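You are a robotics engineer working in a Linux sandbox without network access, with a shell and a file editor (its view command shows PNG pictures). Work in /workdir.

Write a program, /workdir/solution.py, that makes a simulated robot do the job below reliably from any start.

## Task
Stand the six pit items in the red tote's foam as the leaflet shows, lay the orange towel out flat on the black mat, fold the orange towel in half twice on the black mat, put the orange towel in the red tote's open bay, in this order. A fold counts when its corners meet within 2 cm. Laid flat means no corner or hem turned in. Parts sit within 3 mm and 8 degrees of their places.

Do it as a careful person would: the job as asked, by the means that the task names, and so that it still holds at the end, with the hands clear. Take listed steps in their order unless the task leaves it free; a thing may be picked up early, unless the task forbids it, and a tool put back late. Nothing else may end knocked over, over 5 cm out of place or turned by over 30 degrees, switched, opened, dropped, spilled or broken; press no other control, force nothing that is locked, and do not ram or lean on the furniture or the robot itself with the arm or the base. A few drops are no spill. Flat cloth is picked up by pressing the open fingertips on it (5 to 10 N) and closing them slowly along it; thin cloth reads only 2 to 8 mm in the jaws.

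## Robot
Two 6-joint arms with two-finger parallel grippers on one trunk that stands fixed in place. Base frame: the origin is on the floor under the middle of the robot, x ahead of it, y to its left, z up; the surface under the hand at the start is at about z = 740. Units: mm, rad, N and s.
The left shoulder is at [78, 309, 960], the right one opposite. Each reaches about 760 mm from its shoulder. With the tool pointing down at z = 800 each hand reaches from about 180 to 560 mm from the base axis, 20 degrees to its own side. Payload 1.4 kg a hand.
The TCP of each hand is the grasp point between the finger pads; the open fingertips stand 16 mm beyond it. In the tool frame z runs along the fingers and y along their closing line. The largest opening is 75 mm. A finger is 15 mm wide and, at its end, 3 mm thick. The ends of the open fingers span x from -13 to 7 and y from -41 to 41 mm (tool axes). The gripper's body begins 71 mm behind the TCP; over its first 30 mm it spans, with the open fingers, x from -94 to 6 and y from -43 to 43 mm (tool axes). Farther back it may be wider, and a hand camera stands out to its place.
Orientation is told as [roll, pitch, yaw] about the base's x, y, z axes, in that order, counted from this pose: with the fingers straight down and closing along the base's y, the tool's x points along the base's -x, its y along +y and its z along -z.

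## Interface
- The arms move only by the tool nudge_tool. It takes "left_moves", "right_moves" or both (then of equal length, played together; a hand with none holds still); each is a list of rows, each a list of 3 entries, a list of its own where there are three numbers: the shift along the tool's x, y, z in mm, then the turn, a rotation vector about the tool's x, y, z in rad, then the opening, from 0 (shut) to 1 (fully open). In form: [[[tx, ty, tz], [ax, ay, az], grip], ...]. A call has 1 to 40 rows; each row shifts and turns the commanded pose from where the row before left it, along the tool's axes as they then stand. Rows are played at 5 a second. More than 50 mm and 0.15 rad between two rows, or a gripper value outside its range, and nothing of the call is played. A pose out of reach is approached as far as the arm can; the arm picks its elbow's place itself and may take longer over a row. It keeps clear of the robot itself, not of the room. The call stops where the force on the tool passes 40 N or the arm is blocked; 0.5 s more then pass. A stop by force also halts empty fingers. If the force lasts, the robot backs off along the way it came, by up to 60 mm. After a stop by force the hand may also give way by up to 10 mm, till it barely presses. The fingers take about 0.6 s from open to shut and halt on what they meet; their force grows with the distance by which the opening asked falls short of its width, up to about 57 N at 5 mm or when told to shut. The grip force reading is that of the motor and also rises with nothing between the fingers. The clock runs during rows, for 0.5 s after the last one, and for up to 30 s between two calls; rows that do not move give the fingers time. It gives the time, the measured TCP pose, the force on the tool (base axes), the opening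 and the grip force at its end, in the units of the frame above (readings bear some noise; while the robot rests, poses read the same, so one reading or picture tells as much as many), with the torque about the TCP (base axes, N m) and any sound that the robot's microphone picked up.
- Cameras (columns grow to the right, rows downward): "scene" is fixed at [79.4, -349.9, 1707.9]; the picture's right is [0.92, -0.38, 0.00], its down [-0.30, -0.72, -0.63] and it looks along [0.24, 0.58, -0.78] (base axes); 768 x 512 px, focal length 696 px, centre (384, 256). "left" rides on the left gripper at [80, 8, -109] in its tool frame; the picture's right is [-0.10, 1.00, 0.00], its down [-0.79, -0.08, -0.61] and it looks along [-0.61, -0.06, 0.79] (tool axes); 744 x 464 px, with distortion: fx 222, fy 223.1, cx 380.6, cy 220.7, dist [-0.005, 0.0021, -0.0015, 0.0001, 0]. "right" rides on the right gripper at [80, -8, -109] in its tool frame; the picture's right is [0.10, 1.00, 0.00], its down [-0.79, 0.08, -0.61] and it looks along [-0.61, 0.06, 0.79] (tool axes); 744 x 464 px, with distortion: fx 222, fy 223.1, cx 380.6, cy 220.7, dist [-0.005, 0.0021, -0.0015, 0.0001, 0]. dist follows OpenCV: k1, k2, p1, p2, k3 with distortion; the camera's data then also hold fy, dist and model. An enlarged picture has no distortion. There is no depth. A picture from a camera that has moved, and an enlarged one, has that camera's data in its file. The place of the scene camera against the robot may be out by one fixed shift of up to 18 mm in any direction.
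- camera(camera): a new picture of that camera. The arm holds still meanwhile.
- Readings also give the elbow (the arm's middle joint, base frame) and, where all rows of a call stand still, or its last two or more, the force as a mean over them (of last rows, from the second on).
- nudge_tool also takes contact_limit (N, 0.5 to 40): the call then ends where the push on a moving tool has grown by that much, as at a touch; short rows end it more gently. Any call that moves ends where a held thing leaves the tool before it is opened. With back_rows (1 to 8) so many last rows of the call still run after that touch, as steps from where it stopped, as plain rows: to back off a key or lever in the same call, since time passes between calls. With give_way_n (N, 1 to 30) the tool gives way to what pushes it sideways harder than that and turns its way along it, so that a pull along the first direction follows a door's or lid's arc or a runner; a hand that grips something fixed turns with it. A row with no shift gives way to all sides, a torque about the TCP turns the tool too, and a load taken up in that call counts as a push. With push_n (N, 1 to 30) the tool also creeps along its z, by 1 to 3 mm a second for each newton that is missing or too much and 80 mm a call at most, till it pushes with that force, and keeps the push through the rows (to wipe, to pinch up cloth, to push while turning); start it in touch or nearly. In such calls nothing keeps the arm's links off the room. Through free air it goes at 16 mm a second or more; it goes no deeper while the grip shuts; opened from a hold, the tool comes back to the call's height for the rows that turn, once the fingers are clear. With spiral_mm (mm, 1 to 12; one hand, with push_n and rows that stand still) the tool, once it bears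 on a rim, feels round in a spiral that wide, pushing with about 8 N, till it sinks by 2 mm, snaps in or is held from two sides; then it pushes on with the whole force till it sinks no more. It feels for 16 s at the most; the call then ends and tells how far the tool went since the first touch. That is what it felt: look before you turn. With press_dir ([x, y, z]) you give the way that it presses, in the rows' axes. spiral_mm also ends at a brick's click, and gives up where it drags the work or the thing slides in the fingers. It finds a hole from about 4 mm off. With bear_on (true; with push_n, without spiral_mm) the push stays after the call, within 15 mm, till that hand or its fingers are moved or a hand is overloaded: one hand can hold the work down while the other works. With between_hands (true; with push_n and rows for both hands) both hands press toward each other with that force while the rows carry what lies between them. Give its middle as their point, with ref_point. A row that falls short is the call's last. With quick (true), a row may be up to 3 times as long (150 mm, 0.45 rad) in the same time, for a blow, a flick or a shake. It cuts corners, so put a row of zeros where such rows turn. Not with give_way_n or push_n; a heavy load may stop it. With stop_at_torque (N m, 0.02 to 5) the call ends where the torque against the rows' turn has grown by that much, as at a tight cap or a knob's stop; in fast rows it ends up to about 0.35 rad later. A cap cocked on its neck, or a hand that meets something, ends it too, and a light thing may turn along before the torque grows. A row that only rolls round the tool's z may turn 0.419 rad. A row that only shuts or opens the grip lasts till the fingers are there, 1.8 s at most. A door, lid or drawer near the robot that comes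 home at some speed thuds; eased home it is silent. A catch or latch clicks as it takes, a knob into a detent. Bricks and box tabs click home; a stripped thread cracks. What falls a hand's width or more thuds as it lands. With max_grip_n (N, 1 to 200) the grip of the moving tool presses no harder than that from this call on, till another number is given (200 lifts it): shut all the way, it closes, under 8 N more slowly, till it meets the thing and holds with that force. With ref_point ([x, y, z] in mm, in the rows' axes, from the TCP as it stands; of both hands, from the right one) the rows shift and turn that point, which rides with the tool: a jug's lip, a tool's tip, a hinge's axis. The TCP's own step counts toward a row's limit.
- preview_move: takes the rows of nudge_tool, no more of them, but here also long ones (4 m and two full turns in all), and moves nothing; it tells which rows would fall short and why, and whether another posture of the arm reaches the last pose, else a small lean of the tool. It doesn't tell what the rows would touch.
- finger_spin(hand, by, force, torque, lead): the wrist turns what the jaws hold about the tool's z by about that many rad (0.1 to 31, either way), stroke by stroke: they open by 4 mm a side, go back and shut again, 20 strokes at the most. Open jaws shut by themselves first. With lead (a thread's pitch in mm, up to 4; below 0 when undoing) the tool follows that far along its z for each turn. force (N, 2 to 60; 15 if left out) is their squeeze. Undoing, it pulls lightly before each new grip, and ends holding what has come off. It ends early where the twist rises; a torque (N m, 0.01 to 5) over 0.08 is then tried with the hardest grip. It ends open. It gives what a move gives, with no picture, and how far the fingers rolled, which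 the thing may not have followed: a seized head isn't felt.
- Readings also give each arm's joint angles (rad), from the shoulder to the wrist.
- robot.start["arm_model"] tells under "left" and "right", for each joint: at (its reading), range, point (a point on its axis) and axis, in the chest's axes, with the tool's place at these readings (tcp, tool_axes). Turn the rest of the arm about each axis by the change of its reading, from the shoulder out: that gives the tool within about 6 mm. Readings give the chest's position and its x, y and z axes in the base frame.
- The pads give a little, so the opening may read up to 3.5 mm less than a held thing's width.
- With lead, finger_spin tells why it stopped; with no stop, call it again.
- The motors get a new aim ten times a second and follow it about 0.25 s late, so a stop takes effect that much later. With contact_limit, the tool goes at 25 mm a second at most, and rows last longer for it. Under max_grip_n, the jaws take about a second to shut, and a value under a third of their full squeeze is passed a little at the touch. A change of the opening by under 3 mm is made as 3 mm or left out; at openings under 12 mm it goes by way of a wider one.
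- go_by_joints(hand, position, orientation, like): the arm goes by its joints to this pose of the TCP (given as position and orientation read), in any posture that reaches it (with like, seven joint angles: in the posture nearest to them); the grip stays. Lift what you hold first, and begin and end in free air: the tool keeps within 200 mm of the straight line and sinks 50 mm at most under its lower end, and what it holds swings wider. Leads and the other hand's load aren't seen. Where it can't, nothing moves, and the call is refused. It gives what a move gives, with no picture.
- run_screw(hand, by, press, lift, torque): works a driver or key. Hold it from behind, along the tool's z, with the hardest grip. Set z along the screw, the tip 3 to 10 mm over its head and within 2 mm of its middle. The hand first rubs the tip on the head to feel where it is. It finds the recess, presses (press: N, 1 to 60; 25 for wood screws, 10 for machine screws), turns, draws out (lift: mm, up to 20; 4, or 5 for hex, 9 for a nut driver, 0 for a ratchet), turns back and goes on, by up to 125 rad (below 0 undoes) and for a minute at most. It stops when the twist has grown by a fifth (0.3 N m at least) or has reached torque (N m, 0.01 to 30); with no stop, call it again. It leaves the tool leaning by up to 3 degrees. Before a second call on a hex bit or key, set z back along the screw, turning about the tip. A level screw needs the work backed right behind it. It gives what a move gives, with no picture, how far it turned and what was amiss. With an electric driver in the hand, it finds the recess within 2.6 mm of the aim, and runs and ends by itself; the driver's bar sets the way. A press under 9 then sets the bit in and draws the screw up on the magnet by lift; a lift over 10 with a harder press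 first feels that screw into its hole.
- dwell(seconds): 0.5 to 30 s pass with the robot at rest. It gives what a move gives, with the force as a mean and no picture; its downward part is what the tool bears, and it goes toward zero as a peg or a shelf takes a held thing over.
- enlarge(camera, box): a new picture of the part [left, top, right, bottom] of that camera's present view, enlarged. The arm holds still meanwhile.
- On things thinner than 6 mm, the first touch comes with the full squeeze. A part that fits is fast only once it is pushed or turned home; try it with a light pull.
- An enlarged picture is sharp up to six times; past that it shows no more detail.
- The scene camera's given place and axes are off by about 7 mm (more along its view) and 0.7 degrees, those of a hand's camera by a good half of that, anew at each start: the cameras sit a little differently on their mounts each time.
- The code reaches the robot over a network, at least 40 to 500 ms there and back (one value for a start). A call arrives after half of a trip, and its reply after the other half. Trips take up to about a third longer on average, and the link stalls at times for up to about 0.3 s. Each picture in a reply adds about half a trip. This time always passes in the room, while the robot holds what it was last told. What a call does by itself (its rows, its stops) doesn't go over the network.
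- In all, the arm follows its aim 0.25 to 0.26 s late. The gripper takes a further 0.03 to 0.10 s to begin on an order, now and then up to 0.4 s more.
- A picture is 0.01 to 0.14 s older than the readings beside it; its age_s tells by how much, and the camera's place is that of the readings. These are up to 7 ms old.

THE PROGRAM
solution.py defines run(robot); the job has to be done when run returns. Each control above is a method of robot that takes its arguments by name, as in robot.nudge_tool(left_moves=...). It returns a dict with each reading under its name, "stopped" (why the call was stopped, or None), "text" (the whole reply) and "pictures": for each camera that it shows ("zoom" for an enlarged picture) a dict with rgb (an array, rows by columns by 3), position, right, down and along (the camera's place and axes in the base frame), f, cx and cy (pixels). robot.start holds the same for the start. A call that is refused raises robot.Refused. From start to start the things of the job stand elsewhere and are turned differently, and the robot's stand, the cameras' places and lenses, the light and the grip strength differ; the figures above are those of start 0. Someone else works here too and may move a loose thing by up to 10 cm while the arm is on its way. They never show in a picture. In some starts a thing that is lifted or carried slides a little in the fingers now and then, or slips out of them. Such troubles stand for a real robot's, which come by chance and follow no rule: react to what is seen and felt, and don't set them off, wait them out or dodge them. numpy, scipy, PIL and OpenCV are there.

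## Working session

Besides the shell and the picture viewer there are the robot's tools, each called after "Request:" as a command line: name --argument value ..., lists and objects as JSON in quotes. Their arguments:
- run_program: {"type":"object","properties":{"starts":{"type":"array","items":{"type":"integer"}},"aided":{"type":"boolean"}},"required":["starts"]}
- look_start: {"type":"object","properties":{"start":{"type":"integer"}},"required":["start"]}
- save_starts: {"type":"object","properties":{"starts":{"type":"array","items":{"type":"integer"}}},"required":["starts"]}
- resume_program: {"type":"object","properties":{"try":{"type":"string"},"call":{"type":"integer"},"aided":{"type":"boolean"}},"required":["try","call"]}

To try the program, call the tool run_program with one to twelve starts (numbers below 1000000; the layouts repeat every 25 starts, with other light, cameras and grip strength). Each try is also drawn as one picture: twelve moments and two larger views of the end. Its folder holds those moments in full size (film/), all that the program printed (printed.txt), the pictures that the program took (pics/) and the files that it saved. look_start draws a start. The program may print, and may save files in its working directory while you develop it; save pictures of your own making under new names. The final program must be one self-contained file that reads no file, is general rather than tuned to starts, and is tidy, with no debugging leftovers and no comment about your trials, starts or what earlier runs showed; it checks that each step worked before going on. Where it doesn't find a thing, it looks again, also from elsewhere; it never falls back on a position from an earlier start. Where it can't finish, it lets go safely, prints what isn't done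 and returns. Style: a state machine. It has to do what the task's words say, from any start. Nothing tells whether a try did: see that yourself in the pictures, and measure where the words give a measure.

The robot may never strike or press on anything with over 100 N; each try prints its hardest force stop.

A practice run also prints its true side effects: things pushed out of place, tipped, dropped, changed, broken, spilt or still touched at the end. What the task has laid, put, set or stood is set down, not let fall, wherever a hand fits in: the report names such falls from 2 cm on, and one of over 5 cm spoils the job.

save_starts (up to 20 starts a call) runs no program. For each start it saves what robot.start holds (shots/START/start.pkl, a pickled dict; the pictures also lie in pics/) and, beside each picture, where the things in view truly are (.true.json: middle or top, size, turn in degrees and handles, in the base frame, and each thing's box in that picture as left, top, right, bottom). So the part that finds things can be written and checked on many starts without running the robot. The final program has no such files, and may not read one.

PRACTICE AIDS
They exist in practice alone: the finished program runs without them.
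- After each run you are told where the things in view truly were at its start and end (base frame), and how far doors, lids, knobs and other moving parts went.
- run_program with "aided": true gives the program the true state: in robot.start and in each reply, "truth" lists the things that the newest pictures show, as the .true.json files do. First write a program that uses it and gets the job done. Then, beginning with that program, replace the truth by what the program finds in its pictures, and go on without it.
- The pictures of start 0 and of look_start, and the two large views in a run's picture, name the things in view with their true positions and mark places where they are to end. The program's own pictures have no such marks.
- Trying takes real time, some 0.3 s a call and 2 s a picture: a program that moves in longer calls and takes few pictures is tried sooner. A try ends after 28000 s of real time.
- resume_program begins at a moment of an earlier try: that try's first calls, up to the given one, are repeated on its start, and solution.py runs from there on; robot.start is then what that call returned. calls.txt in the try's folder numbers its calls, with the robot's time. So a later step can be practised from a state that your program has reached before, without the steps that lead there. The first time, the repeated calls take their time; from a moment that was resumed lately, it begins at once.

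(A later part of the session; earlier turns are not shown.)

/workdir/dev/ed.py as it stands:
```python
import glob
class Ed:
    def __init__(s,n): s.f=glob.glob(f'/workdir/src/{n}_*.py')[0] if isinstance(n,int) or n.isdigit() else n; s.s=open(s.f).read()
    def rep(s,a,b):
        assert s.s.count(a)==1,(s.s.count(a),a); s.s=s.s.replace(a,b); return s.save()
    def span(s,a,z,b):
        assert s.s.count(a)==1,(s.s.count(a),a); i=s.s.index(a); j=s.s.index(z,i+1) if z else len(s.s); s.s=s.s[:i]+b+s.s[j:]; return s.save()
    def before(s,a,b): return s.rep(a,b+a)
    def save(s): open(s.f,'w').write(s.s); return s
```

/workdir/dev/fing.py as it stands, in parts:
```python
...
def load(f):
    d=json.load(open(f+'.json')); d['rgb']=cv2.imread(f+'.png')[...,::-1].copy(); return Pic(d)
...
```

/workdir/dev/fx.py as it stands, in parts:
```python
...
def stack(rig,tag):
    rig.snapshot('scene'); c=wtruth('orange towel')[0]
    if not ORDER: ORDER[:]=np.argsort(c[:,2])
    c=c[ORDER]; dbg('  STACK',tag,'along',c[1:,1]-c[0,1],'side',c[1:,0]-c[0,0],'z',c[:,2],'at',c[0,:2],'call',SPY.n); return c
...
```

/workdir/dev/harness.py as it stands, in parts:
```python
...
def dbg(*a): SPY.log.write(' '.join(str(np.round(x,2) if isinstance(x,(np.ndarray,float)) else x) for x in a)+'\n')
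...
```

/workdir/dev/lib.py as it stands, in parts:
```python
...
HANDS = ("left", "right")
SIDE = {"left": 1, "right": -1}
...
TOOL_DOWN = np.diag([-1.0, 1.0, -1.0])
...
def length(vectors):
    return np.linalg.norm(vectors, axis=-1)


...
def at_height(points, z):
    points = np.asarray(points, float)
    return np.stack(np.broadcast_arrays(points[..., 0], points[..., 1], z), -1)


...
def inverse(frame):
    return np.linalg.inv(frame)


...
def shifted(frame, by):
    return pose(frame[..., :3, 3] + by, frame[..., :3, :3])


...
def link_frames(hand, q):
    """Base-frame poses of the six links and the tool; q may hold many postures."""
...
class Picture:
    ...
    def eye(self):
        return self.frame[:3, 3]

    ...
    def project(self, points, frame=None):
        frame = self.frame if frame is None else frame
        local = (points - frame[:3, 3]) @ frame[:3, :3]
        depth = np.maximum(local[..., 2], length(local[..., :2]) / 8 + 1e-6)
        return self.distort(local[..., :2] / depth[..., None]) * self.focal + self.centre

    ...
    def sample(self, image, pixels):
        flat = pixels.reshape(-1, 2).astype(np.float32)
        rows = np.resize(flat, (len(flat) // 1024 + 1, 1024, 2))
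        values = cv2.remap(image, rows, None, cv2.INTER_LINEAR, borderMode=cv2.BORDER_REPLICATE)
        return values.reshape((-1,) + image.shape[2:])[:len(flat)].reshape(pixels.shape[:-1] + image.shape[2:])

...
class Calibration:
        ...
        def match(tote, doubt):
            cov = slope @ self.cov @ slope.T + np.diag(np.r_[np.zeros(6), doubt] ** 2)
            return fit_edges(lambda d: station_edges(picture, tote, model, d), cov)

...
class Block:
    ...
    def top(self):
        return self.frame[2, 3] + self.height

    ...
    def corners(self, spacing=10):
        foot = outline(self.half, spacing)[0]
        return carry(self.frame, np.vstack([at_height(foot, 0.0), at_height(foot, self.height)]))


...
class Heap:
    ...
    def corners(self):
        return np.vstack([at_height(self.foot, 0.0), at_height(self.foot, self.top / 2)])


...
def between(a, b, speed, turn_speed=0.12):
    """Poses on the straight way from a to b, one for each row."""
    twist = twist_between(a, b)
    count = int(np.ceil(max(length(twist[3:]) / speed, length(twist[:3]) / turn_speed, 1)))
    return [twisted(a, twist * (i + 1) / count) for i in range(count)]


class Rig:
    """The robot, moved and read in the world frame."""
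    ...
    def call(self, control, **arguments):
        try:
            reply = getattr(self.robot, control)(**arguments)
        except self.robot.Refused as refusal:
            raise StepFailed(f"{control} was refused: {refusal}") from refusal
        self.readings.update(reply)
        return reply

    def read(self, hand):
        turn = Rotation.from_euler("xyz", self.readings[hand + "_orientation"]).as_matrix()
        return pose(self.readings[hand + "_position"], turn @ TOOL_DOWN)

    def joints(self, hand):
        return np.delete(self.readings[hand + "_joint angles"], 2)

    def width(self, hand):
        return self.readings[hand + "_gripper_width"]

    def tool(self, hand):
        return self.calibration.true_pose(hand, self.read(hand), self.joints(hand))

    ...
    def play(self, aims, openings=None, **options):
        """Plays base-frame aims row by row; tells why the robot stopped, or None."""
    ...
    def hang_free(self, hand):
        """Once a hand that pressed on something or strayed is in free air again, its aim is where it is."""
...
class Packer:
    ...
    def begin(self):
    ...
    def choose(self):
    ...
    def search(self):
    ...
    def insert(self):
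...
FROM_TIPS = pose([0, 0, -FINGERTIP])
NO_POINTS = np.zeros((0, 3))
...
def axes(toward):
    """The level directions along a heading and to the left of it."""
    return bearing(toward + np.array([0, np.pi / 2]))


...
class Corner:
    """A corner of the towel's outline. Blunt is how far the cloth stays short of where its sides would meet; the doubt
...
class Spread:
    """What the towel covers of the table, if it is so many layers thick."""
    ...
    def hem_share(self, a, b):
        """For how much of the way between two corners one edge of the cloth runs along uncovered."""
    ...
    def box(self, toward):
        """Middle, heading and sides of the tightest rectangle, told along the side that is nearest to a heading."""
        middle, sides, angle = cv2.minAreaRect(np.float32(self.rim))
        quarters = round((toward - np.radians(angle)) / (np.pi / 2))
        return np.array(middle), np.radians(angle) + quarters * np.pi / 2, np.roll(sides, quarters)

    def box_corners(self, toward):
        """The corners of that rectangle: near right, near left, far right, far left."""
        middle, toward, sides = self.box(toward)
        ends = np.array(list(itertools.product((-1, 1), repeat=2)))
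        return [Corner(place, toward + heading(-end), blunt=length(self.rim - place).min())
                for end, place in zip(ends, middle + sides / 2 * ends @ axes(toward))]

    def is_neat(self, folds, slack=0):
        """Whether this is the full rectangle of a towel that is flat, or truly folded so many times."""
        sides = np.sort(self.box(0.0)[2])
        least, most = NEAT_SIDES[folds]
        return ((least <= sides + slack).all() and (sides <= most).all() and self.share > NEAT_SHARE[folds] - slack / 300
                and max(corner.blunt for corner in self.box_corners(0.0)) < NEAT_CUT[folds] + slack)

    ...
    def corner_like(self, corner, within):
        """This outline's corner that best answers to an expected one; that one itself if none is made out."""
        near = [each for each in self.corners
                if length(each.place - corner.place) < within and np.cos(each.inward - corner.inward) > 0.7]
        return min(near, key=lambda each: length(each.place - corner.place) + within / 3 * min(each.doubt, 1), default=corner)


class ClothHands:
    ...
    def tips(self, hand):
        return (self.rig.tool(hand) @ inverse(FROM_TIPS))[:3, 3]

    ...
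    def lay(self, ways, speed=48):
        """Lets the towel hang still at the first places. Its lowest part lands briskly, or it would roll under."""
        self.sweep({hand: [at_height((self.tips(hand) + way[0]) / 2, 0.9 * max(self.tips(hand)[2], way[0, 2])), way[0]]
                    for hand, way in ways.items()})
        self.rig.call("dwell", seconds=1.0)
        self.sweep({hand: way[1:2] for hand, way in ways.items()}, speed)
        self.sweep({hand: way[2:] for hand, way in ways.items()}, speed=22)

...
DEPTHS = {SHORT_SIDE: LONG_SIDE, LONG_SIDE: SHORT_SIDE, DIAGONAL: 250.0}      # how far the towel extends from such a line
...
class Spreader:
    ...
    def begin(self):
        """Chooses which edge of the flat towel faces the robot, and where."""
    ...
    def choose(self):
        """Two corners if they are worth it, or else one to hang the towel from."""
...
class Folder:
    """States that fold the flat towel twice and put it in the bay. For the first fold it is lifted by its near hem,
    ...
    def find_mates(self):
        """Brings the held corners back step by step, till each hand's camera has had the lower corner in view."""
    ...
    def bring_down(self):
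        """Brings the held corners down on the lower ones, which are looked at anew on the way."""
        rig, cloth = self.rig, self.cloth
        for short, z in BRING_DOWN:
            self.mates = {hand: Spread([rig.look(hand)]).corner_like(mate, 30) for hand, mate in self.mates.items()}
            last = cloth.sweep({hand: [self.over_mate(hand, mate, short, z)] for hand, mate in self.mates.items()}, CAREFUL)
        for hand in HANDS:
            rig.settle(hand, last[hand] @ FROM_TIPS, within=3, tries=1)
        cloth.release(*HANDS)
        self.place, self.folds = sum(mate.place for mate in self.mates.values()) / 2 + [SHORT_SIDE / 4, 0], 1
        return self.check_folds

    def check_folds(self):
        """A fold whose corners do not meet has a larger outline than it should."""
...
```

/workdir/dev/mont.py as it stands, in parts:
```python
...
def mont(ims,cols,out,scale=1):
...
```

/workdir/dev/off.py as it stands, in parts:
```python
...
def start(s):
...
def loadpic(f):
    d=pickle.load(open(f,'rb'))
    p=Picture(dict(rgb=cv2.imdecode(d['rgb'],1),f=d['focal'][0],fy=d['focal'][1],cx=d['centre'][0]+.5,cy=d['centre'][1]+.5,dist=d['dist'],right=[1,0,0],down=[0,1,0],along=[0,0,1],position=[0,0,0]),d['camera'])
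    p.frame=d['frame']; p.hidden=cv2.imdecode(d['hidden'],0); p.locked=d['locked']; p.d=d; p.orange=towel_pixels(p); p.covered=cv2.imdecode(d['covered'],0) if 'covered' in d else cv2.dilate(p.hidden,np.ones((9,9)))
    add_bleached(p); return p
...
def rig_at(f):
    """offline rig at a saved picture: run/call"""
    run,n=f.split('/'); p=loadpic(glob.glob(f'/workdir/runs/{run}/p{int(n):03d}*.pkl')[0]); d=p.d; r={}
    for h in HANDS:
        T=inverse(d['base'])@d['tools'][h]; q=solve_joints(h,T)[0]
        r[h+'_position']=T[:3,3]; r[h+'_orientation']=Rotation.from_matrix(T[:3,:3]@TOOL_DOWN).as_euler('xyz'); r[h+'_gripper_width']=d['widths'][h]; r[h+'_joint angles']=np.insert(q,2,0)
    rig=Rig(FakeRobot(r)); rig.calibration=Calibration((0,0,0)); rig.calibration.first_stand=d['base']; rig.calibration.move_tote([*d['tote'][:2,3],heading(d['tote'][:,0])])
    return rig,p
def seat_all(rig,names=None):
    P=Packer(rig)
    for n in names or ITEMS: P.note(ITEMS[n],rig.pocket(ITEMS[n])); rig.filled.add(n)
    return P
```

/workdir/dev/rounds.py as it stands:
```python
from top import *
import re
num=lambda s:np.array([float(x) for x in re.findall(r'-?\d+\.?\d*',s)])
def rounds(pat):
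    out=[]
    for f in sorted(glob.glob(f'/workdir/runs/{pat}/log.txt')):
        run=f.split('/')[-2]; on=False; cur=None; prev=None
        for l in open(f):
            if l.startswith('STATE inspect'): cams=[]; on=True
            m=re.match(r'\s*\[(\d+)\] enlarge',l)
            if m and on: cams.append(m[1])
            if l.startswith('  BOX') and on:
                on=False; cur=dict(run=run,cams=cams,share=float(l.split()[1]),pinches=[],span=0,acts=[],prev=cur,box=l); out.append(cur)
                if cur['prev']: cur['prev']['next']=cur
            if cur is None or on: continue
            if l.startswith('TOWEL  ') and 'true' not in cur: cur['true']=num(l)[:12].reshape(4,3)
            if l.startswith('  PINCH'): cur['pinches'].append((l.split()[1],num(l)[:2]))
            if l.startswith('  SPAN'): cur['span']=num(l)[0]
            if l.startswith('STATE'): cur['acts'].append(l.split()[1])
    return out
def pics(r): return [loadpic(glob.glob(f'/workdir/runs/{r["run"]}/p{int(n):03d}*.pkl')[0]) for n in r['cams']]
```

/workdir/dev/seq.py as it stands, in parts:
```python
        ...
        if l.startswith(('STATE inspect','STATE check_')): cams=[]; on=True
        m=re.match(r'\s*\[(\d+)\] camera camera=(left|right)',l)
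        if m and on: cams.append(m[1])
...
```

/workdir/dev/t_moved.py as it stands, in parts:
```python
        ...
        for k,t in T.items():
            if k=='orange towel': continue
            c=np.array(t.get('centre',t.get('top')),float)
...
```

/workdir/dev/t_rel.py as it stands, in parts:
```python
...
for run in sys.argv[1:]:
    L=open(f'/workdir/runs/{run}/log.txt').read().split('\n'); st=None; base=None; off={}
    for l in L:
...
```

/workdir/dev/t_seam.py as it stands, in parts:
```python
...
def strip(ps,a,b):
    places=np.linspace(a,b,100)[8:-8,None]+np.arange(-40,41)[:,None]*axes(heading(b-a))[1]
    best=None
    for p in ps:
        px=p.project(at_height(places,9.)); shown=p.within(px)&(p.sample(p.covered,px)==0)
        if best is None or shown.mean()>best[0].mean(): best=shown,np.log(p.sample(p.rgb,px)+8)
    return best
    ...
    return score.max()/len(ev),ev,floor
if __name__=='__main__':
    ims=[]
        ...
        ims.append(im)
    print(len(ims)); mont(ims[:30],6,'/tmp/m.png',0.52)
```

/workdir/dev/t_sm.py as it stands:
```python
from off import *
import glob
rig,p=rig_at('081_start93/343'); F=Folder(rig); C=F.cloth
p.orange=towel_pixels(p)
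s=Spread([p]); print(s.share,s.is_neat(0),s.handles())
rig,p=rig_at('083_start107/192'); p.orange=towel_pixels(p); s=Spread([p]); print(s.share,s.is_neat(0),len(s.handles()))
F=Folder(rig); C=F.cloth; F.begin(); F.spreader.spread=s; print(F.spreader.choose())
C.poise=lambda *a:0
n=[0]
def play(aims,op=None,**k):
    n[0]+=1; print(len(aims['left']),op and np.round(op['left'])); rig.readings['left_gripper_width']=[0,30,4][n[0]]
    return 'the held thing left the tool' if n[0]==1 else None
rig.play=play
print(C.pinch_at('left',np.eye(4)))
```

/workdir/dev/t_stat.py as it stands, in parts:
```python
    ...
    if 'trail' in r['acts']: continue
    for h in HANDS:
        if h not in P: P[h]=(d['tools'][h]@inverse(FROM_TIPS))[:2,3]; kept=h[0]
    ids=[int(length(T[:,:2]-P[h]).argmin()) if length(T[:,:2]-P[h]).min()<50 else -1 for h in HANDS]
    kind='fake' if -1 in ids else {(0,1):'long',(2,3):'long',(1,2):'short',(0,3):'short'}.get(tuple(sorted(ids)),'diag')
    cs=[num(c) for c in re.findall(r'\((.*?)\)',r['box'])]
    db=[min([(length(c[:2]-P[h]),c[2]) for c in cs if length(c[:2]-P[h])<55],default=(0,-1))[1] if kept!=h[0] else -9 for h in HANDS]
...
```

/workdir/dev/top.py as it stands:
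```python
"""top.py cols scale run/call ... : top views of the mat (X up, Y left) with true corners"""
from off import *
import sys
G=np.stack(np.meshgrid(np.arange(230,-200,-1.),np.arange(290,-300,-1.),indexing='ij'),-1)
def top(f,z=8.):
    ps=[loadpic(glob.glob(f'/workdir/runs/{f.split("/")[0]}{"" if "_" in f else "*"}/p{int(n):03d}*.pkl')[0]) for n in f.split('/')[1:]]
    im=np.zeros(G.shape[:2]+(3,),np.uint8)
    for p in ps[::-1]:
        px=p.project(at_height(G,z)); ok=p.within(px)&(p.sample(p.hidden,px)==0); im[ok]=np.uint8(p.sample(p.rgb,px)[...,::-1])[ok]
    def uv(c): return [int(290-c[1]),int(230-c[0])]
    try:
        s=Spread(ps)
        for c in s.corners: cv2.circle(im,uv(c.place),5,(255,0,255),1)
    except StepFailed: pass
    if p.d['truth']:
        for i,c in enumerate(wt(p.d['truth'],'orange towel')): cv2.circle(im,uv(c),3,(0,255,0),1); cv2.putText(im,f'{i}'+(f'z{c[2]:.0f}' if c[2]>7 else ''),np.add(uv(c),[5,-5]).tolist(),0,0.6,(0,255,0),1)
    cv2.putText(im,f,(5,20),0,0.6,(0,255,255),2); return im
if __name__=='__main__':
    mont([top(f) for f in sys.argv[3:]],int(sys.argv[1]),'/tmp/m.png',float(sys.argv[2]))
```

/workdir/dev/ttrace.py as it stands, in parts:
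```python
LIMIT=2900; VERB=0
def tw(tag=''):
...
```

```bash
cd /workdir/dev; cat > t_ch2.py <<'EOF'
from rounds import *
ims=[]; t0=time.time()
for r in rounds('084*'):
    if not r['prev'] or 'true' not in r or r['prev']['span']<200: continue
    ps=pics(r); rig,_=rig_at(r['run']+'/'+r['cams'][-1]); seat_all(rig); F=Folder(rig); F.begin(); S=F.spreader; S.spread=s=Spread(ps)
    if s.is_neat(0): continue
    S.held=min(DEPTHS,key=lambda l:abs(l-75-r['prev']['span']))
    L=open(f'/workdir/runs/{r["run"]}/log.txt').read(); L=L[:L.index(r['box'])]; lay=[l for l in L.split('\n') if l.startswith('  LAY')]
    if not lay: continue
    at=num(lay[-1]).reshape(-1,3)[2::3,:2]; T=r['true'][:,:2]
    S.let_go=[Corner(T[length(T-a).argmin()],0,doubt=0.4) for a in at if length(T-a).min()<70]
    t=time.time(); st=S.choose(); t=time.time()-t
    im=top('/'.join([r['run']]+r['cams'])); uv=lambda c:[int(290-c[1]),int(230-c[0])]
    cs=list(S.corners.values())
    for c in cs: cv2.circle(im,uv(c.place),14,(255,255,255),2)
    txt=f'held {S.held:.0f}'
    if len(cs)==2: cv2.line(im,uv(cs[0].place),uv(cs[1].place),(255,255,255),1); txt+=f' hem {s.hem_share(*cs):.2f} d{cs[0].doubt:.1f} {cs[1].doubt:.1f} w{S.width:.0f}'
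    cv2.putText(im,txt,(5,420),0,0.9,(255,255,255),2); ims.append(im)
    if len(ims)==36: break
print(len(ims),time.time()-t0); mont(ims,6,'/tmp/m.png',0.52)
EOF
python3 t_ch2.py
```

```text
36 31.099896669387817
```

View /tmp/m.png

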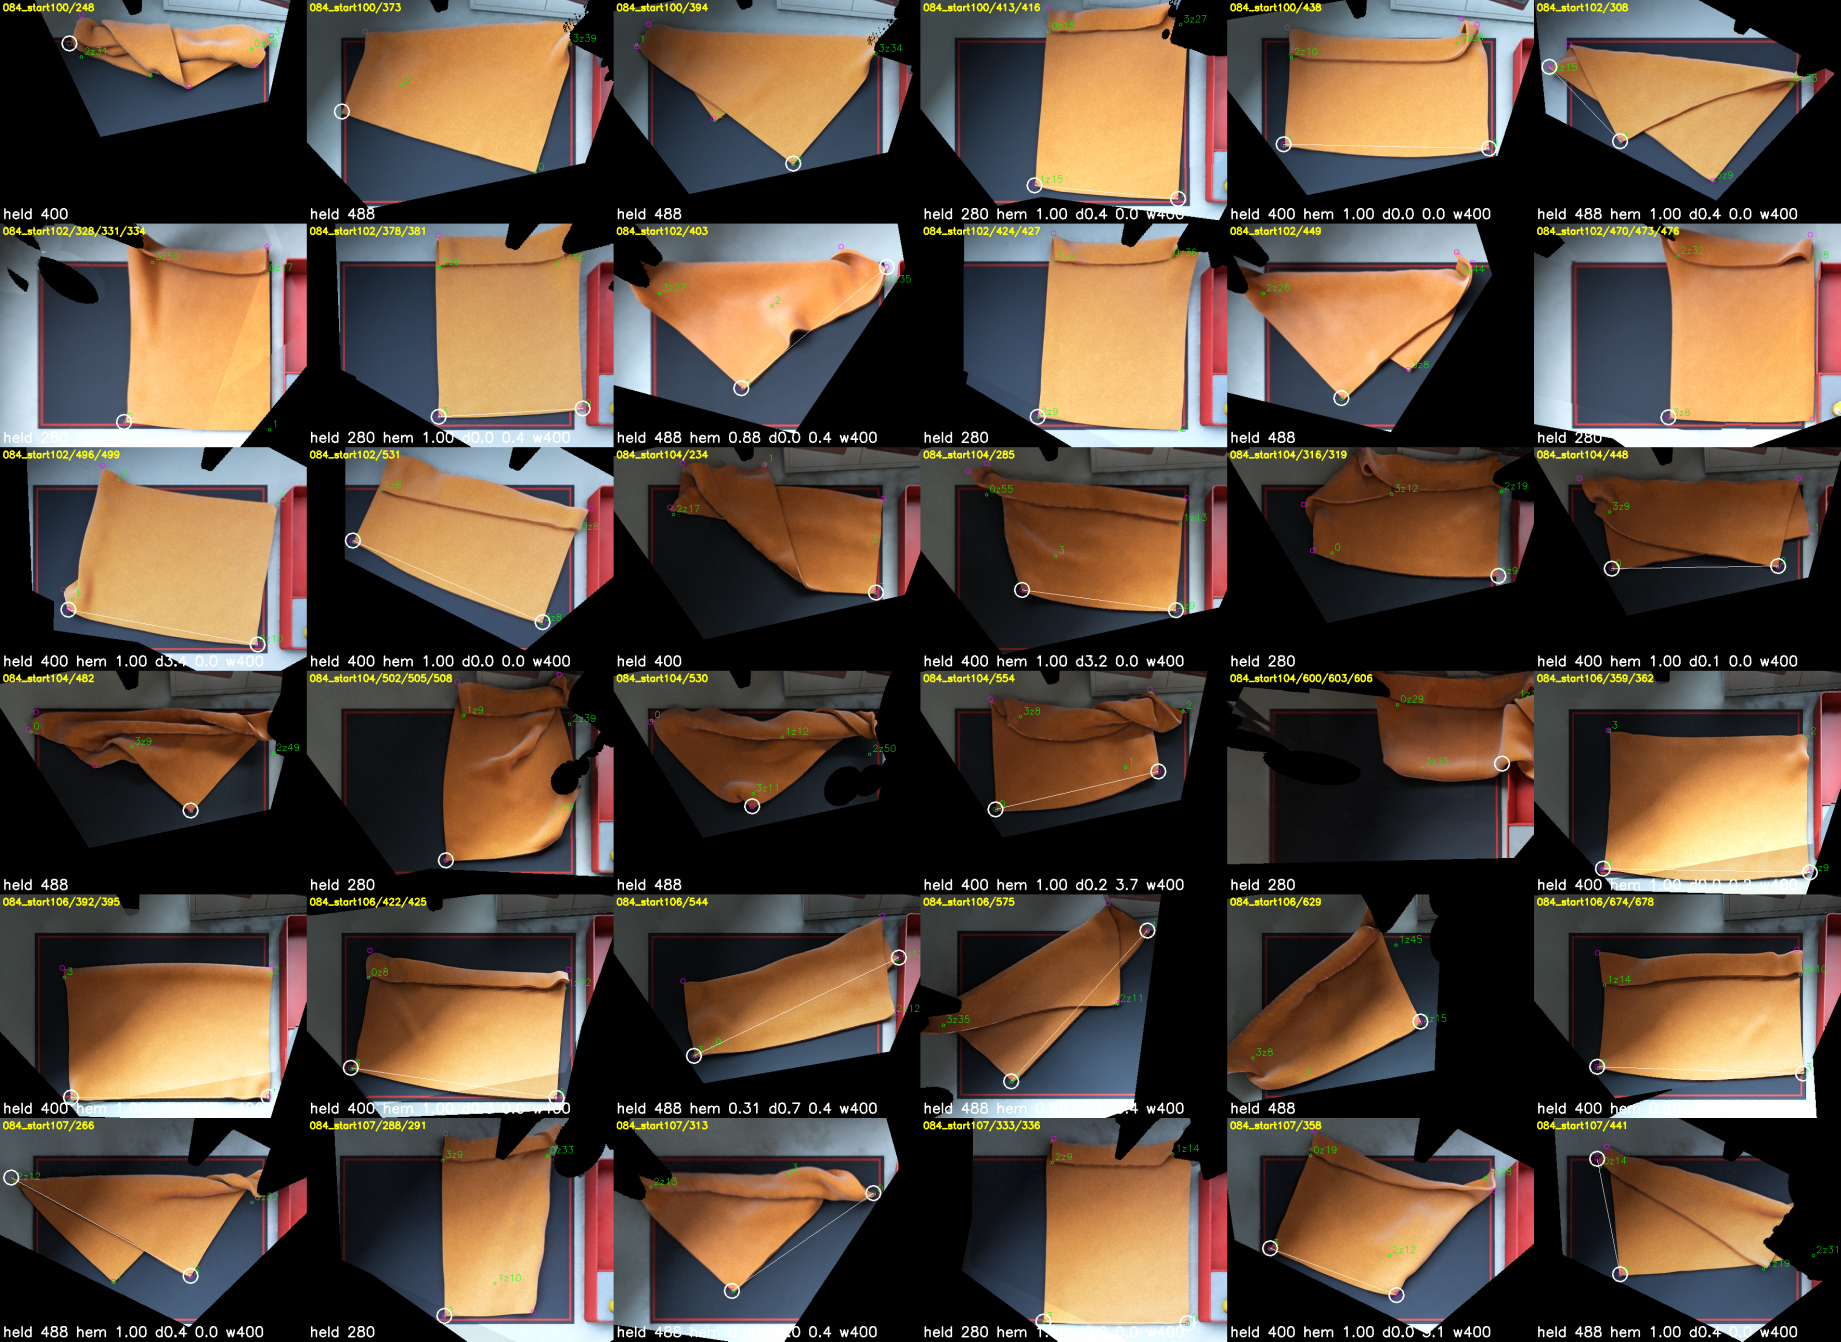

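```bash
cd /workdir/dev; python3 - <<'EOF'
s=open('t_ch2.py').read()
s=s.replace("    t=time.time(); st=","""    for h in HANDS:
        tp=F.cloth.tips(h)
        if 1<rig.width(h)<25 and tp[2]<70:
            rig.load[h]=NO_POINTS; S.kept[h]=Corner(T[length(T-tp[:2]).argmin()],0,doubt=0.4)
    t=time.time(); st=""")
open('t_ch2.py','w').write(s)
EOF
python3 t_ch2.py
```

```text
36 30.897569179534912
```

View /tmp/m.png

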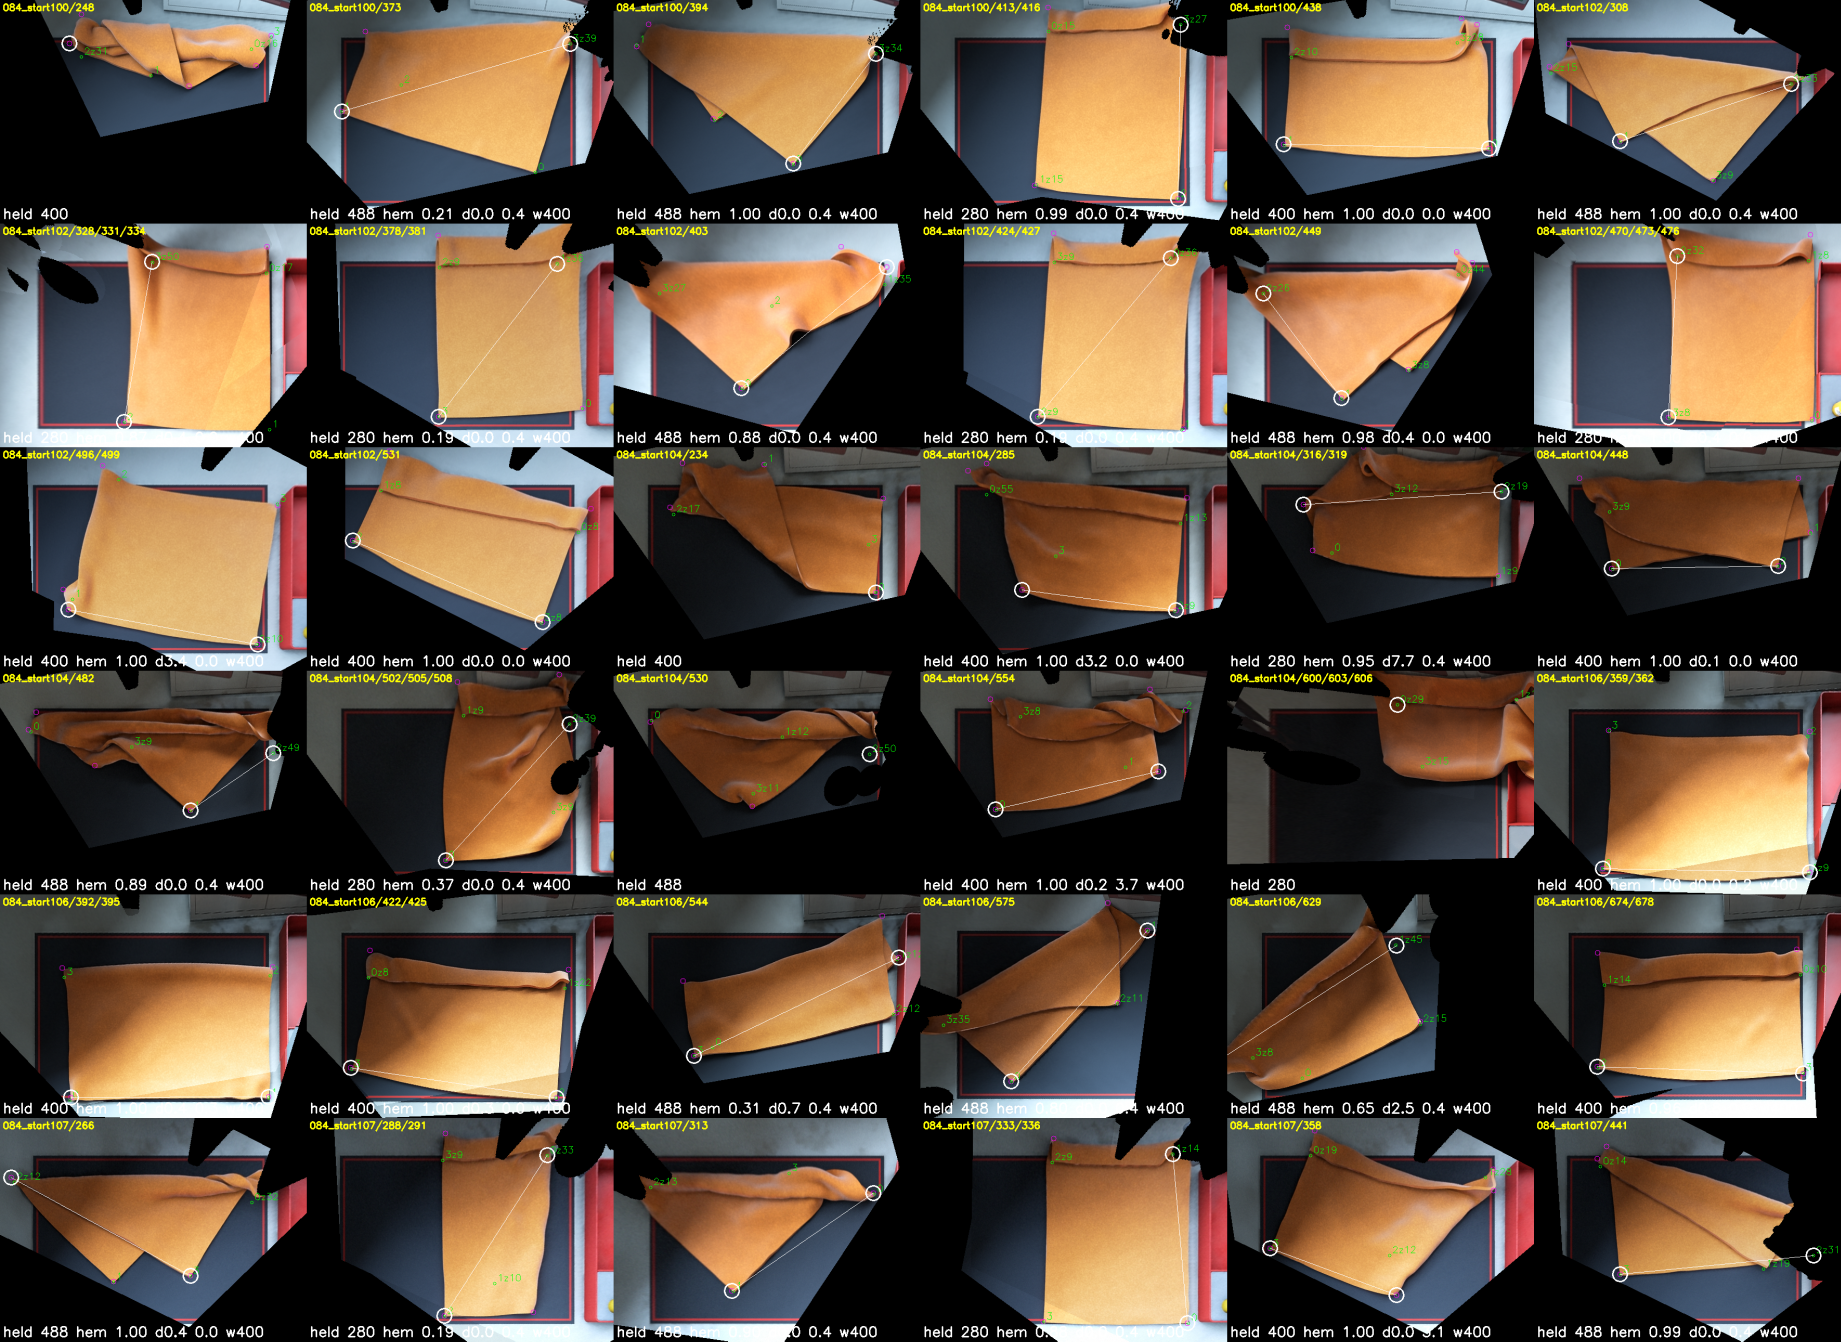

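```bash
cd /workdir/dev; cat > t_f2.py <<'EOF'
from rounds import *
def cases(pat):
    for f in sorted(glob.glob(f'/workdir/runs/{pat}/log.txt')):
        run=f.split('/')[-2]; on=False
        for l in open(f):
            if l.startswith('STATE'): on='check_folds' in l; cams=[]
            m=re.match(r'\s*\[(\d+)\] enlarge',l)
            if m and on: cams.append(m[1])
            if on and 'GAP' in l: yield dict(run=run,cams=cams,gap=l.strip(),folds=1 if 'pairs' in l else 2)
if __name__=='__main__':
  ims=[]
  for r in [c for p in sys.argv[1:] for c in cases(p)]:
    if r['folds']!=2: continue
    try: ps=pics(r); s=Spread(ps,4)
    except Exception as e: continue
    mid,to,sides=s.box(np.pi/2); bc=s.box_corners(to); cs=[s.corner_like(c,25) for c in bc]
    T=wt(ps[-1].d['truth'],'orange towel'); g=max(length(a[:2]-b[:2]) for a in T for b in T)
    print(r['run'],r['cams'],'gap %.0f'%g,'sides',sides.round(),'hem side %.0f'%length(cs[1].place-cs[3].place),'fold side %.0f'%length(cs[0].place-cs[2].place),'open end %.0f'%length(cs[2].place-cs[3].place),'ridge %.0f'%length(cs[0].place-cs[1].place),[int(c.blunt) for c in bc],s.is_neat(2),((T[:,:2]-bc[3].place)@axes(to).T)[T[:,2].argsort()].round().astype(int).tolist())
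    G2=np.stack(np.meshgrid(np.arange(100,-100,-.5),np.arange(130,-130,-.5),indexing='ij'),-1)@axes(to-np.pi/2)+mid
    p=ps[0]; px=p.project(at_height(G2,15.)); im=np.ascontiguousarray(np.uint8(p.sample(p.rgb,px))[...,::-1]); cv2.putText(im,f"{r['run']} gap {g:.0f}",(5,25),0,0.8,(255,255,255),2); ims.append(im)
  mont(ims[-24:],6,'/tmp/m.png',0.58)
EOF
python3 t_f2.py '07[6-9]*' '08*'
```

```text
079_start53 ['84', '87', '90'] gap 128 sides [239. 174.] hem side 239 fold side 241 open end 173 ridge 174 [45, 36, 2, 38] False [[-3, -43], [-121, -2], [-10, -35], [-4, -54]]
080_start53 ['85', '88'] gap 16 sides [193. 140.] hem side 189 fold side 184 open end 136 ridge 134 [10, 5, 3, 6] True [[-2, -8], [-3, -6], [-16, -1], [-6, -5]]
081_start76 ['450', '453'] gap 25 sides [208. 144.] hem side 208 fold side 179 open end 140 ridge 141 [18, 2, 11, 4] True [[-17, -2], [-26, 0], [-1, -3], [-19, -5]]
081_start85 ['363', '367'] gap 30 sides [205. 136.] hem side 202 fold side 198 open end 117 ridge 139 [6, 1, 6, 17] True [[-23, -2], [-27, -14], [-4, -9], [-35, -12]]
081_start93 ['838', '841'] gap 25 sides [200. 139.] hem side 197 fold side 186 open end 137 ridge 140 [9, 1, 7, 5] True [[-10, -1], [-28, 1], [-3, -2], [-20, -2]]
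081_start96 ['608', '611'] gap 33 sides [208. 143.] hem side 208 fold side 185 open end 134 ridge 139 [13, 1, 12, 5] True [[-13, -13], [-32, -7], [1, -5], [-25, 0]]
082_start93 ['92', '95'] gap 18 sides [195. 139.] hem side 194 fold side 182 open end 140 ridge 134 [10, 6, 3, 2] True [[-1, -11], [-8, -5], [-2, 0], [-16, -1]]
084_start100 ['540', '543'] gap 8 sides [198. 140.] hem side 195 fold side 191 open end 136 ridge 136 [9, 3, 2, 5] True [[-9, 1], [-3, -4], [-3, -4], [-4, -2]]
084_start102 ['630'] gap 11 sides [201. 140.] hem side 198 fold side 187 open end 140 ridge 135 [10, 4, 6, 6] True [[-9, 0], [-4, 1], [0, -6], [-9, -6]]
084_start112 ['391', '394'] gap 22 sides [202. 143.] hem side 204 fold side 167 open end 141 ridge 143 [16, 2, 13, 7] True [[-2, -1], [1, -8], [-16, -5], [-20, -4]]
084_start113 ['592', '595'] gap 11 sides [201. 147.] hem side 197 fold side 193 open end 144 ridge 136 [16, 5, 0, 8] True [[-11, 0], [-6, -1], [-1, -5], [-8, -4]]
084_start113 ['612', '615'] gap 11 sides [202. 145.] hem side 198 fold side 196 open end 145 ridge 132 [17, 5, 0, 8] True [[-11, 0], [-6, -1], [-1, -5], [-8, -5]]
084_start114 ['457'] gap 9 sides [200. 141.] hem side 195 fold side 188 open end 142 ridge 136 [11, 3, 5, 6] True [[-9, -5], [-6, -2], [-2, -3], [-10, 0]]
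084_start121 ['660', '663'] gap 23 sides [205. 143.] hem side 204 fold side 183 open end 133 ridge 139 [12, 1, 14, 7] True [[-13, -1], [-23, -2], [0, -7], [-17, 0]]
```

View /tmp/m.png

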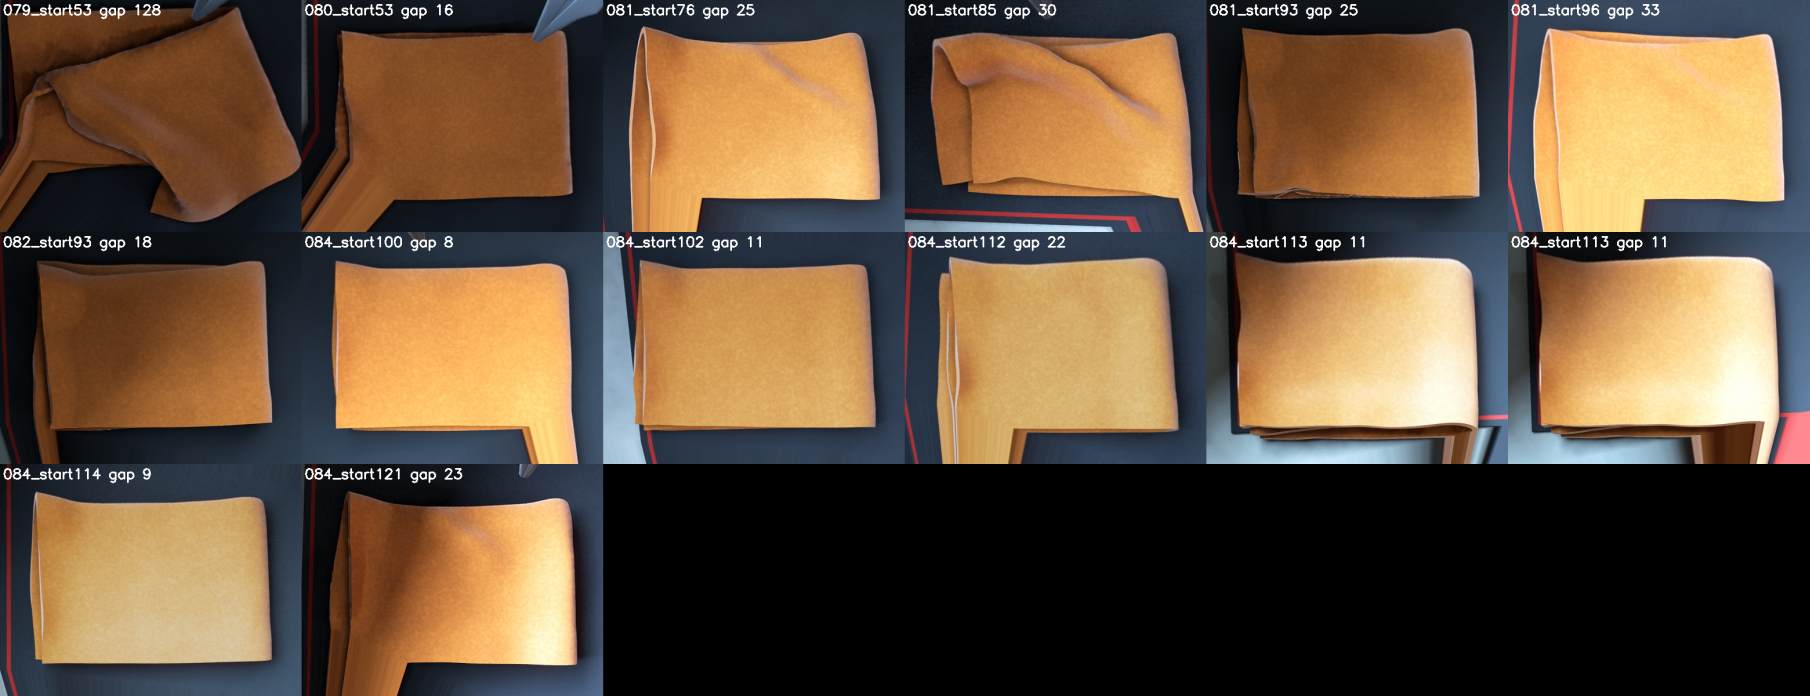

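```bash
cd /workdir/dev; cat > e_.py <<'EOF'
from ed import Ed
e=Ed(55)
e.rep('''        if not self.spread.is_neat(self.folds):
''','''        right, left = self.hem_corners()
        if not self.spread.is_neat(self.folds) or self.folds == 2 and length(left.place - right.place) > FOLDED_HEM:
''')
e.before('''    def check_folds(self):''','''    def hem_corners(self):
        return [self.spread.corner_like(corner, 25) for corner in self.spread.box_corners(self.toward)[1::2]]

''')
e.rep("corner, mate = (self.spread.corner_like(corner, 25) for corner in self.spread.box_corners(self.toward)[1::2])","corner, mate = self.hem_corners()")
e.before("TWO_LAYERS = ","FOLDED_HEM = 200.5      # from the second fold to the farthest corner, while the four corners meet\n")
EOF
python3 e_.py; cat tw.py; cat > e20.py <<'EOF'
@harness
def run(robot):
    rig=Rig(robot); h='right'
    dbg('Setback q',rig.joints(h),rig.read(h)[:3,3])
    q=np.array([0.0,0.9,0.02,0.9,1.57,0]); T=link_frames(h,q)[6]
    try: r=rig.call("go_by_joints",hand=h,position=T[:3,3].tolist(),like=np.insert(q,2,0).tolist(),orientation=Rotation.from_matrix(T[:3,:3]@TOOL_DOWN).as_euler("xyz").tolist())
    except StepFailed as f: dbg('Setback',f)
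    dbg('Setback q',rig.joints(h),rig.read(h)[:3,3]); rig.aim[h]=rig.read(h)
    rig.play({h:between(rig.aim[h],shifted(rig.aim[h],[-120,0,-50]),20)})
    dbg('Setback q',rig.joints(h),rig.read(h)[:3,3])
    rig.hang_free(h)
    dbg('Setback q',rig.joints(h),rig.read(h)[:3,3])
    rig.play({h:between(rig.aim[h],shifted(rig.aim[h],[-120,0,-50]),20)})
    dbg('Setback q',rig.joints(h),rig.read(h)[:3,3])
EOF
python3 build.py e20.py
```

```text
def prep(robot):
    rig=Rig(robot); rig.filled=set(ITEMS)
    run_states(Settler(rig),2)
    P=Packer(rig)
    for it in ITEMS.values(): P.note(it,rig.pocket(it))
    for h in HANDS: rig.look(h)
    for it in ITEMS.values(): P.note(it,rig.pocket(it))
    return rig
def peek(rig,tag): rig.snapshot('scene'); return tw(tag)
def holding(robot):
    rig=prep(robot); F=Folder(rig); S=F.spreader; S.begin(); C=F.cloth
    for h in HANDS:
        if 1<rig.width(h)<25: rig.opening[h]=0; C.take_hold(h,rig.tool(h)@inverse(FROM_TIPS))
    return rig,F,S,C
def shake(rig,offs,n,hands=HANDS):
    offs=np.vstack([np.tile(offs,(n,1)),np.zeros((2,3))]); R=rig.calibration.base[:3,:3]
    r=rig.play({h:shifted(rig.aim[h],(offs*[1,SIDE[h],1])@R) for h in hands},quick=True)
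    peek(rig,f'just {r}'); rig.call('dwell',seconds=1.5); peek(rig,f'after {offs[:4].tolist()} w {[rig.width(h) for h in hands]}')
```

Request:
run_program --starts '[1]' --aided true

```text
start 1: the program ran to its end; ended at 5 s after 3 calls; force stops 0; side effects: none; picture: runs/085_start1/film.png
truly, at the start (base frame, mm): yellow oil bottle middle [413.0, 93.0, 781.0], turned 48.0 degrees; blue cleaner bottle middle [525.0, 49.0, 778.0], turned -31.0 degrees; clear wheel tube middle [455.0, 0.0, 766.0], turned -134.0 degrees; green battery tin middle [492.0, 180.0, 759.0], turned -11.0 degrees; purple step gauge middle [408.0, 18.0, 756.0], turned -91.0 degrees; pink grease pot middle [289.0, 36.0, 759.0], turned -20.0 degrees; orange towel middle [433.0, 266.0, 767.0], its own corners [[349.0, 308.0, 745.0], [451.0, 195.0, 745.0], [368.0, 248.0, 761.0], [529.0, 362.0, 749.0]], 22% lying open; black mat top [435.0, 160.0, 742.0], turned -90.0 degrees; red tote's open bay top [471.0, -230.0, 744.0], turned -90.0 degrees; red tote middle [425.0, -230.0, 754.0], turned -90.0 degrees
truly, at the end (base frame, mm): yellow oil bottle middle [413.0, 93.0, 781.0], turned 48.0 degrees; blue cleaner bottle middle [525.0, 49.0, 778.0], turned -31.0 degrees; clear wheel tube middle [455.0, 0.0, 766.0], turned -134.0 degrees; green battery tin middle [492.0, 180.0, 759.0], turned -11.0 degrees; purple step gauge middle [408.0, 18.0, 756.0], turned -91.0 degrees; pink grease pot middle [289.0, 36.0, 759.0], turned -20.0 degrees; orange towel middle [433.0, 266.0, 767.0], its own corners [[349.0, 308.0, 745.0], [451.0, 195.0, 745.0], [368.0, 248.0, 761.0], [529.0, 362.0, 749.0]], 22% lying open; black mat top [435.0, 160.0, 742.0], turned -90.0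 degrees; red tote's open bay top [471.0, -230.0, 744.0], turned -90.0 degrees; shipping label middle [508.0, -505.0, 815.0], turned -90.0 degrees; red tote middle [425.0, -230.0, 754.0], turned -90.0 degrees; black motor box middle [340.0, -470.0, 758.0], turned 7.0 degrees; label feeder middle [546.0, -505.0, 777.0], turned -90.0 degrees; yellow wheel box middle [348.0, -545.0, 755.0], turned -4.0 degrees
Setback q [0.78 0.3  1.46 1.38 1.56 0.77] [267.1 -52.9 984.4]
Setback q [-0.    0.67  0.47  0.66  1.57  0.  ] [ 666.4 -302.6 1223. ]
Setback q [-0.    0.    1.62  0.22  1.57  0.  ] [ 549.  -301.2 1166.1]
Setback q [-0.    0.    1.62  0.22  1.57  0.  ] [ 549.  -301.2 1166.1]
Setback q [-0.01 -0.49  2.18  0.14  1.56  0.  ] [ 426.3 -301.5 1120.3]
real 3 s
```

```bash
cd /workdir/dev; cat > e20.py <<'EOF'
@harness
def run(robot):
    rig=Rig(robot); h='right'; rig.opening[h]=0
    dbg('Setback q',rig.joints(h),rig.read(h)[:3,3])
    try: dbg('Setback',robot.r.start['arm_model'][h])
    except Exception: pass
    rig.hang_free(h)
    dbg('Setback q',rig.joints(h),rig.read(h)[:3,3])
    rig.play({h:between(rig.aim[h],shifted(rig.aim[h],[-120,0,0]),20)})
    dbg('Setback q',rig.joints(h),rig.read(h)[:3,3])
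def suppress(*a):
    import contextlib
    @contextlib.contextmanager
    def c():
        try: yield
        except a as f: dbg('Setback',f)
    return c()
EOF
python3 build.py e20.py
```

```text
(no output)
```

Request:
resume_program --try "084_start120" --call 362 --aided true

```text
start 120: the program ran to its end; ended at 570 s after 2 calls; force stops 0; side effects: pit towel is still touched; picture: runs/086_start120/film.png
truly, at the start (base frame, mm): yellow oil bottle middle [543.0, -394.0, 781.0], turned -125.0 degrees; blue cleaner bottle middle [448.0, -311.0, 778.0], turned -6.0 degrees; clear wheel tube middle [299.0, -308.0, 766.0], turned 149.0 degrees; green battery tin middle [365.0, -380.0, 759.0], turned -121.0 degrees; purple step gauge middle [352.0, -235.0, 756.0], turned -132.0 degrees; pink grease pot middle [437.0, -438.0, 759.0], turned 127.0 degrees; orange towel middle [524.0, -179.0, 767.0], its own corners [[483.0, -95.0, 745.0], [493.0, -245.0, 745.0], [463.0, -153.0, 766.0], [659.0, -166.0, 754.0]], 22% lying open; black mat top [491.0, -265.0, 742.0], turned -135.0 degrees; red tote's open bay top [241.0, -567.0, 744.0], turned -135.0 degrees; red tote middle [209.0, -534.0, 754.0], turned -135.0 degrees; pit kit leaflet middle [559.0, -622.0, 873.0], turned -144.0 degrees
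truly, at the end (base frame, mm): yellow oil bottle middle [205.0, -403.0, 793.0], turned 174.0 degrees; blue cleaner bottle middle [171.0, -440.0, 790.0], turned -82.0 degrees; clear wheel tube middle [133.0, -478.0, 778.0], turned 71.0 degrees; green battery tin middle [87.0, -524.0, 771.0], turned 45.0 degrees; purple step gauge middle [195.0, -474.0, 768.0], turned -135.0 degrees; pink grease pot middle [128.0, -541.0, 771.0], turned 67.0 degrees; orange towel middle [398.0, -222.0, 898.0], its own corners [[290.0, -179.0, 776.0], [391.0, -220.0, 1105.0], [388.0, -253.0, 901.0], [508.0, -188.0, 745.0]], 14% lying open; black mat top [491.0, -265.0, 742.0], turned -135.0 degrees; red tote's open bay top [260.0, -586.0, 744.0], turned -135.0 degrees
Setback q [0.19 0.93 0.01 1.56 1.65 0.07] [ 554.8 -213.4 1090.5]
Setback {'at': [-0.35186, -0.02426, 0.0, 1.83626, 1.32785, 1.56382, -0.3536], 'range': [[-2.58309, 3.01942], [-1.53589, 2.05949], [0.0, 0.0], [0.03491
Setback q [0.19 0.79 0.21 1.54 1.65 0.07] [ 534.  -216.8 1106.3]
Setback q [0.26 0.02 1.38 1.13 1.68 0.12] [ 408.4 -218.  1105.2]
real 8 s
```

```bash
cd /workdir/dev; sed -i 's/^LIMIT=2900/LIMIT=3100/' ttrace.py; python3 build.py ttrace.py full.py; python3 t_sm.py 2>&1 | tail -4 | cut -c1-200; cat > t_sm2.py <<'EOF'
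from off import *
import re
run='084_start100'; L=open(f'/workdir/runs/{run}/log.txt').read(); n=re.search(r'\[(\d+)\] camera',L[L.index('STATE find_mates'):])[1]
rig,p=rig_at(f'{run}/{n}'); F=Folder(rig); C=F.cloth; F.inset=42
for h in HANDS: C.wanted[h]=rig.tool(h)@inverse(FROM_TIPS); C.flaps[h]=np.array([10.,35*SIDE[h],0])
rig.look=lambda h:loadpic(glob.glob(f'/workdir/runs/{run}/p{int(n)+(h=="right"):03d}*.pkl')[0])
def sw(w,*a): print({h:np.round(x) for h,x in w.items()}); return {h:np.eye(4) for h in HANDS}
C.sweep=sw; rig.settle=lambda *a,**k:0; C.release=lambda *a:0
print(F.find_mates(),F.mates); print(F.bring_down())
EOF
python3 t_sm2.py; rm -rf ../old/src087; cp -r ../src ../old/src087
```

```text
56 [52. 52. 52. 52. 52. 52. 52. 52. 52. 52. 52. 52. 52. 52. 52. 52. 52. 52. 52. 52. 52. 52. 52. 52. 52. 52. 52. 52. 52. 52. 52. 52. 52. 52. 52. 52. 52. 47. 43. 38. 33. 28. 24. 19. 14.  9.  5.  0.  0.
  0.  0.  0.  0.  0.  0.  0.]
48 [28. 28. 28. 28. 28. 28. 28. 28. 28. 28. 28. 28. 28. 28. 28. 28. 28. 28. 28. 28. 28. 28. 28. 28. 28. 28. 28. 28. 28. 28. 28. 28. 28. 28. 24. 19. 14.  9.  5.  0.  0.  0.  0.  0.  0.  0.  0.  0.]
True
{'left': array([[ 50., 147.,  62.]]), 'right': array([[  10., -177.,   62.]])}
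{'left': array([[ 50., 147.,  62.]]), 'right': array([[  10., -177.,   62.]])}
{'left': array([[ 50., 147.,  62.]]), 'right': array([[  10., -177.,   62.]])}
{'left': array([[ 50., 147.,  62.]]), 'right': array([[  10., -177.,   62.]])}
{'left': array([[ 50., 147.,  62.]]), 'right': array([[  10., -177.,   62.]])}
{'left': array([[ 50., 147.,  62.]]), 'right': array([[  10., -177.,   62.]])}
{'left': array([[ 50., 147.,  62.]]), 'right': array([[  10., -177.,   62.]])}
Traceback (most recent call last):
  File "/workdir/dev/t_sm2.py", line 9, in <module>
    print(F.find_mates(),F.mates); print(F.bring_down())
          ~~~~~~~~~~~~^^
  File "/workdir/dev/lib.py", line 2613, in find_mates
    raise StepFailed("the lower corners are not in sight")
lib.StepFailed: the lower corners are not in sight
```

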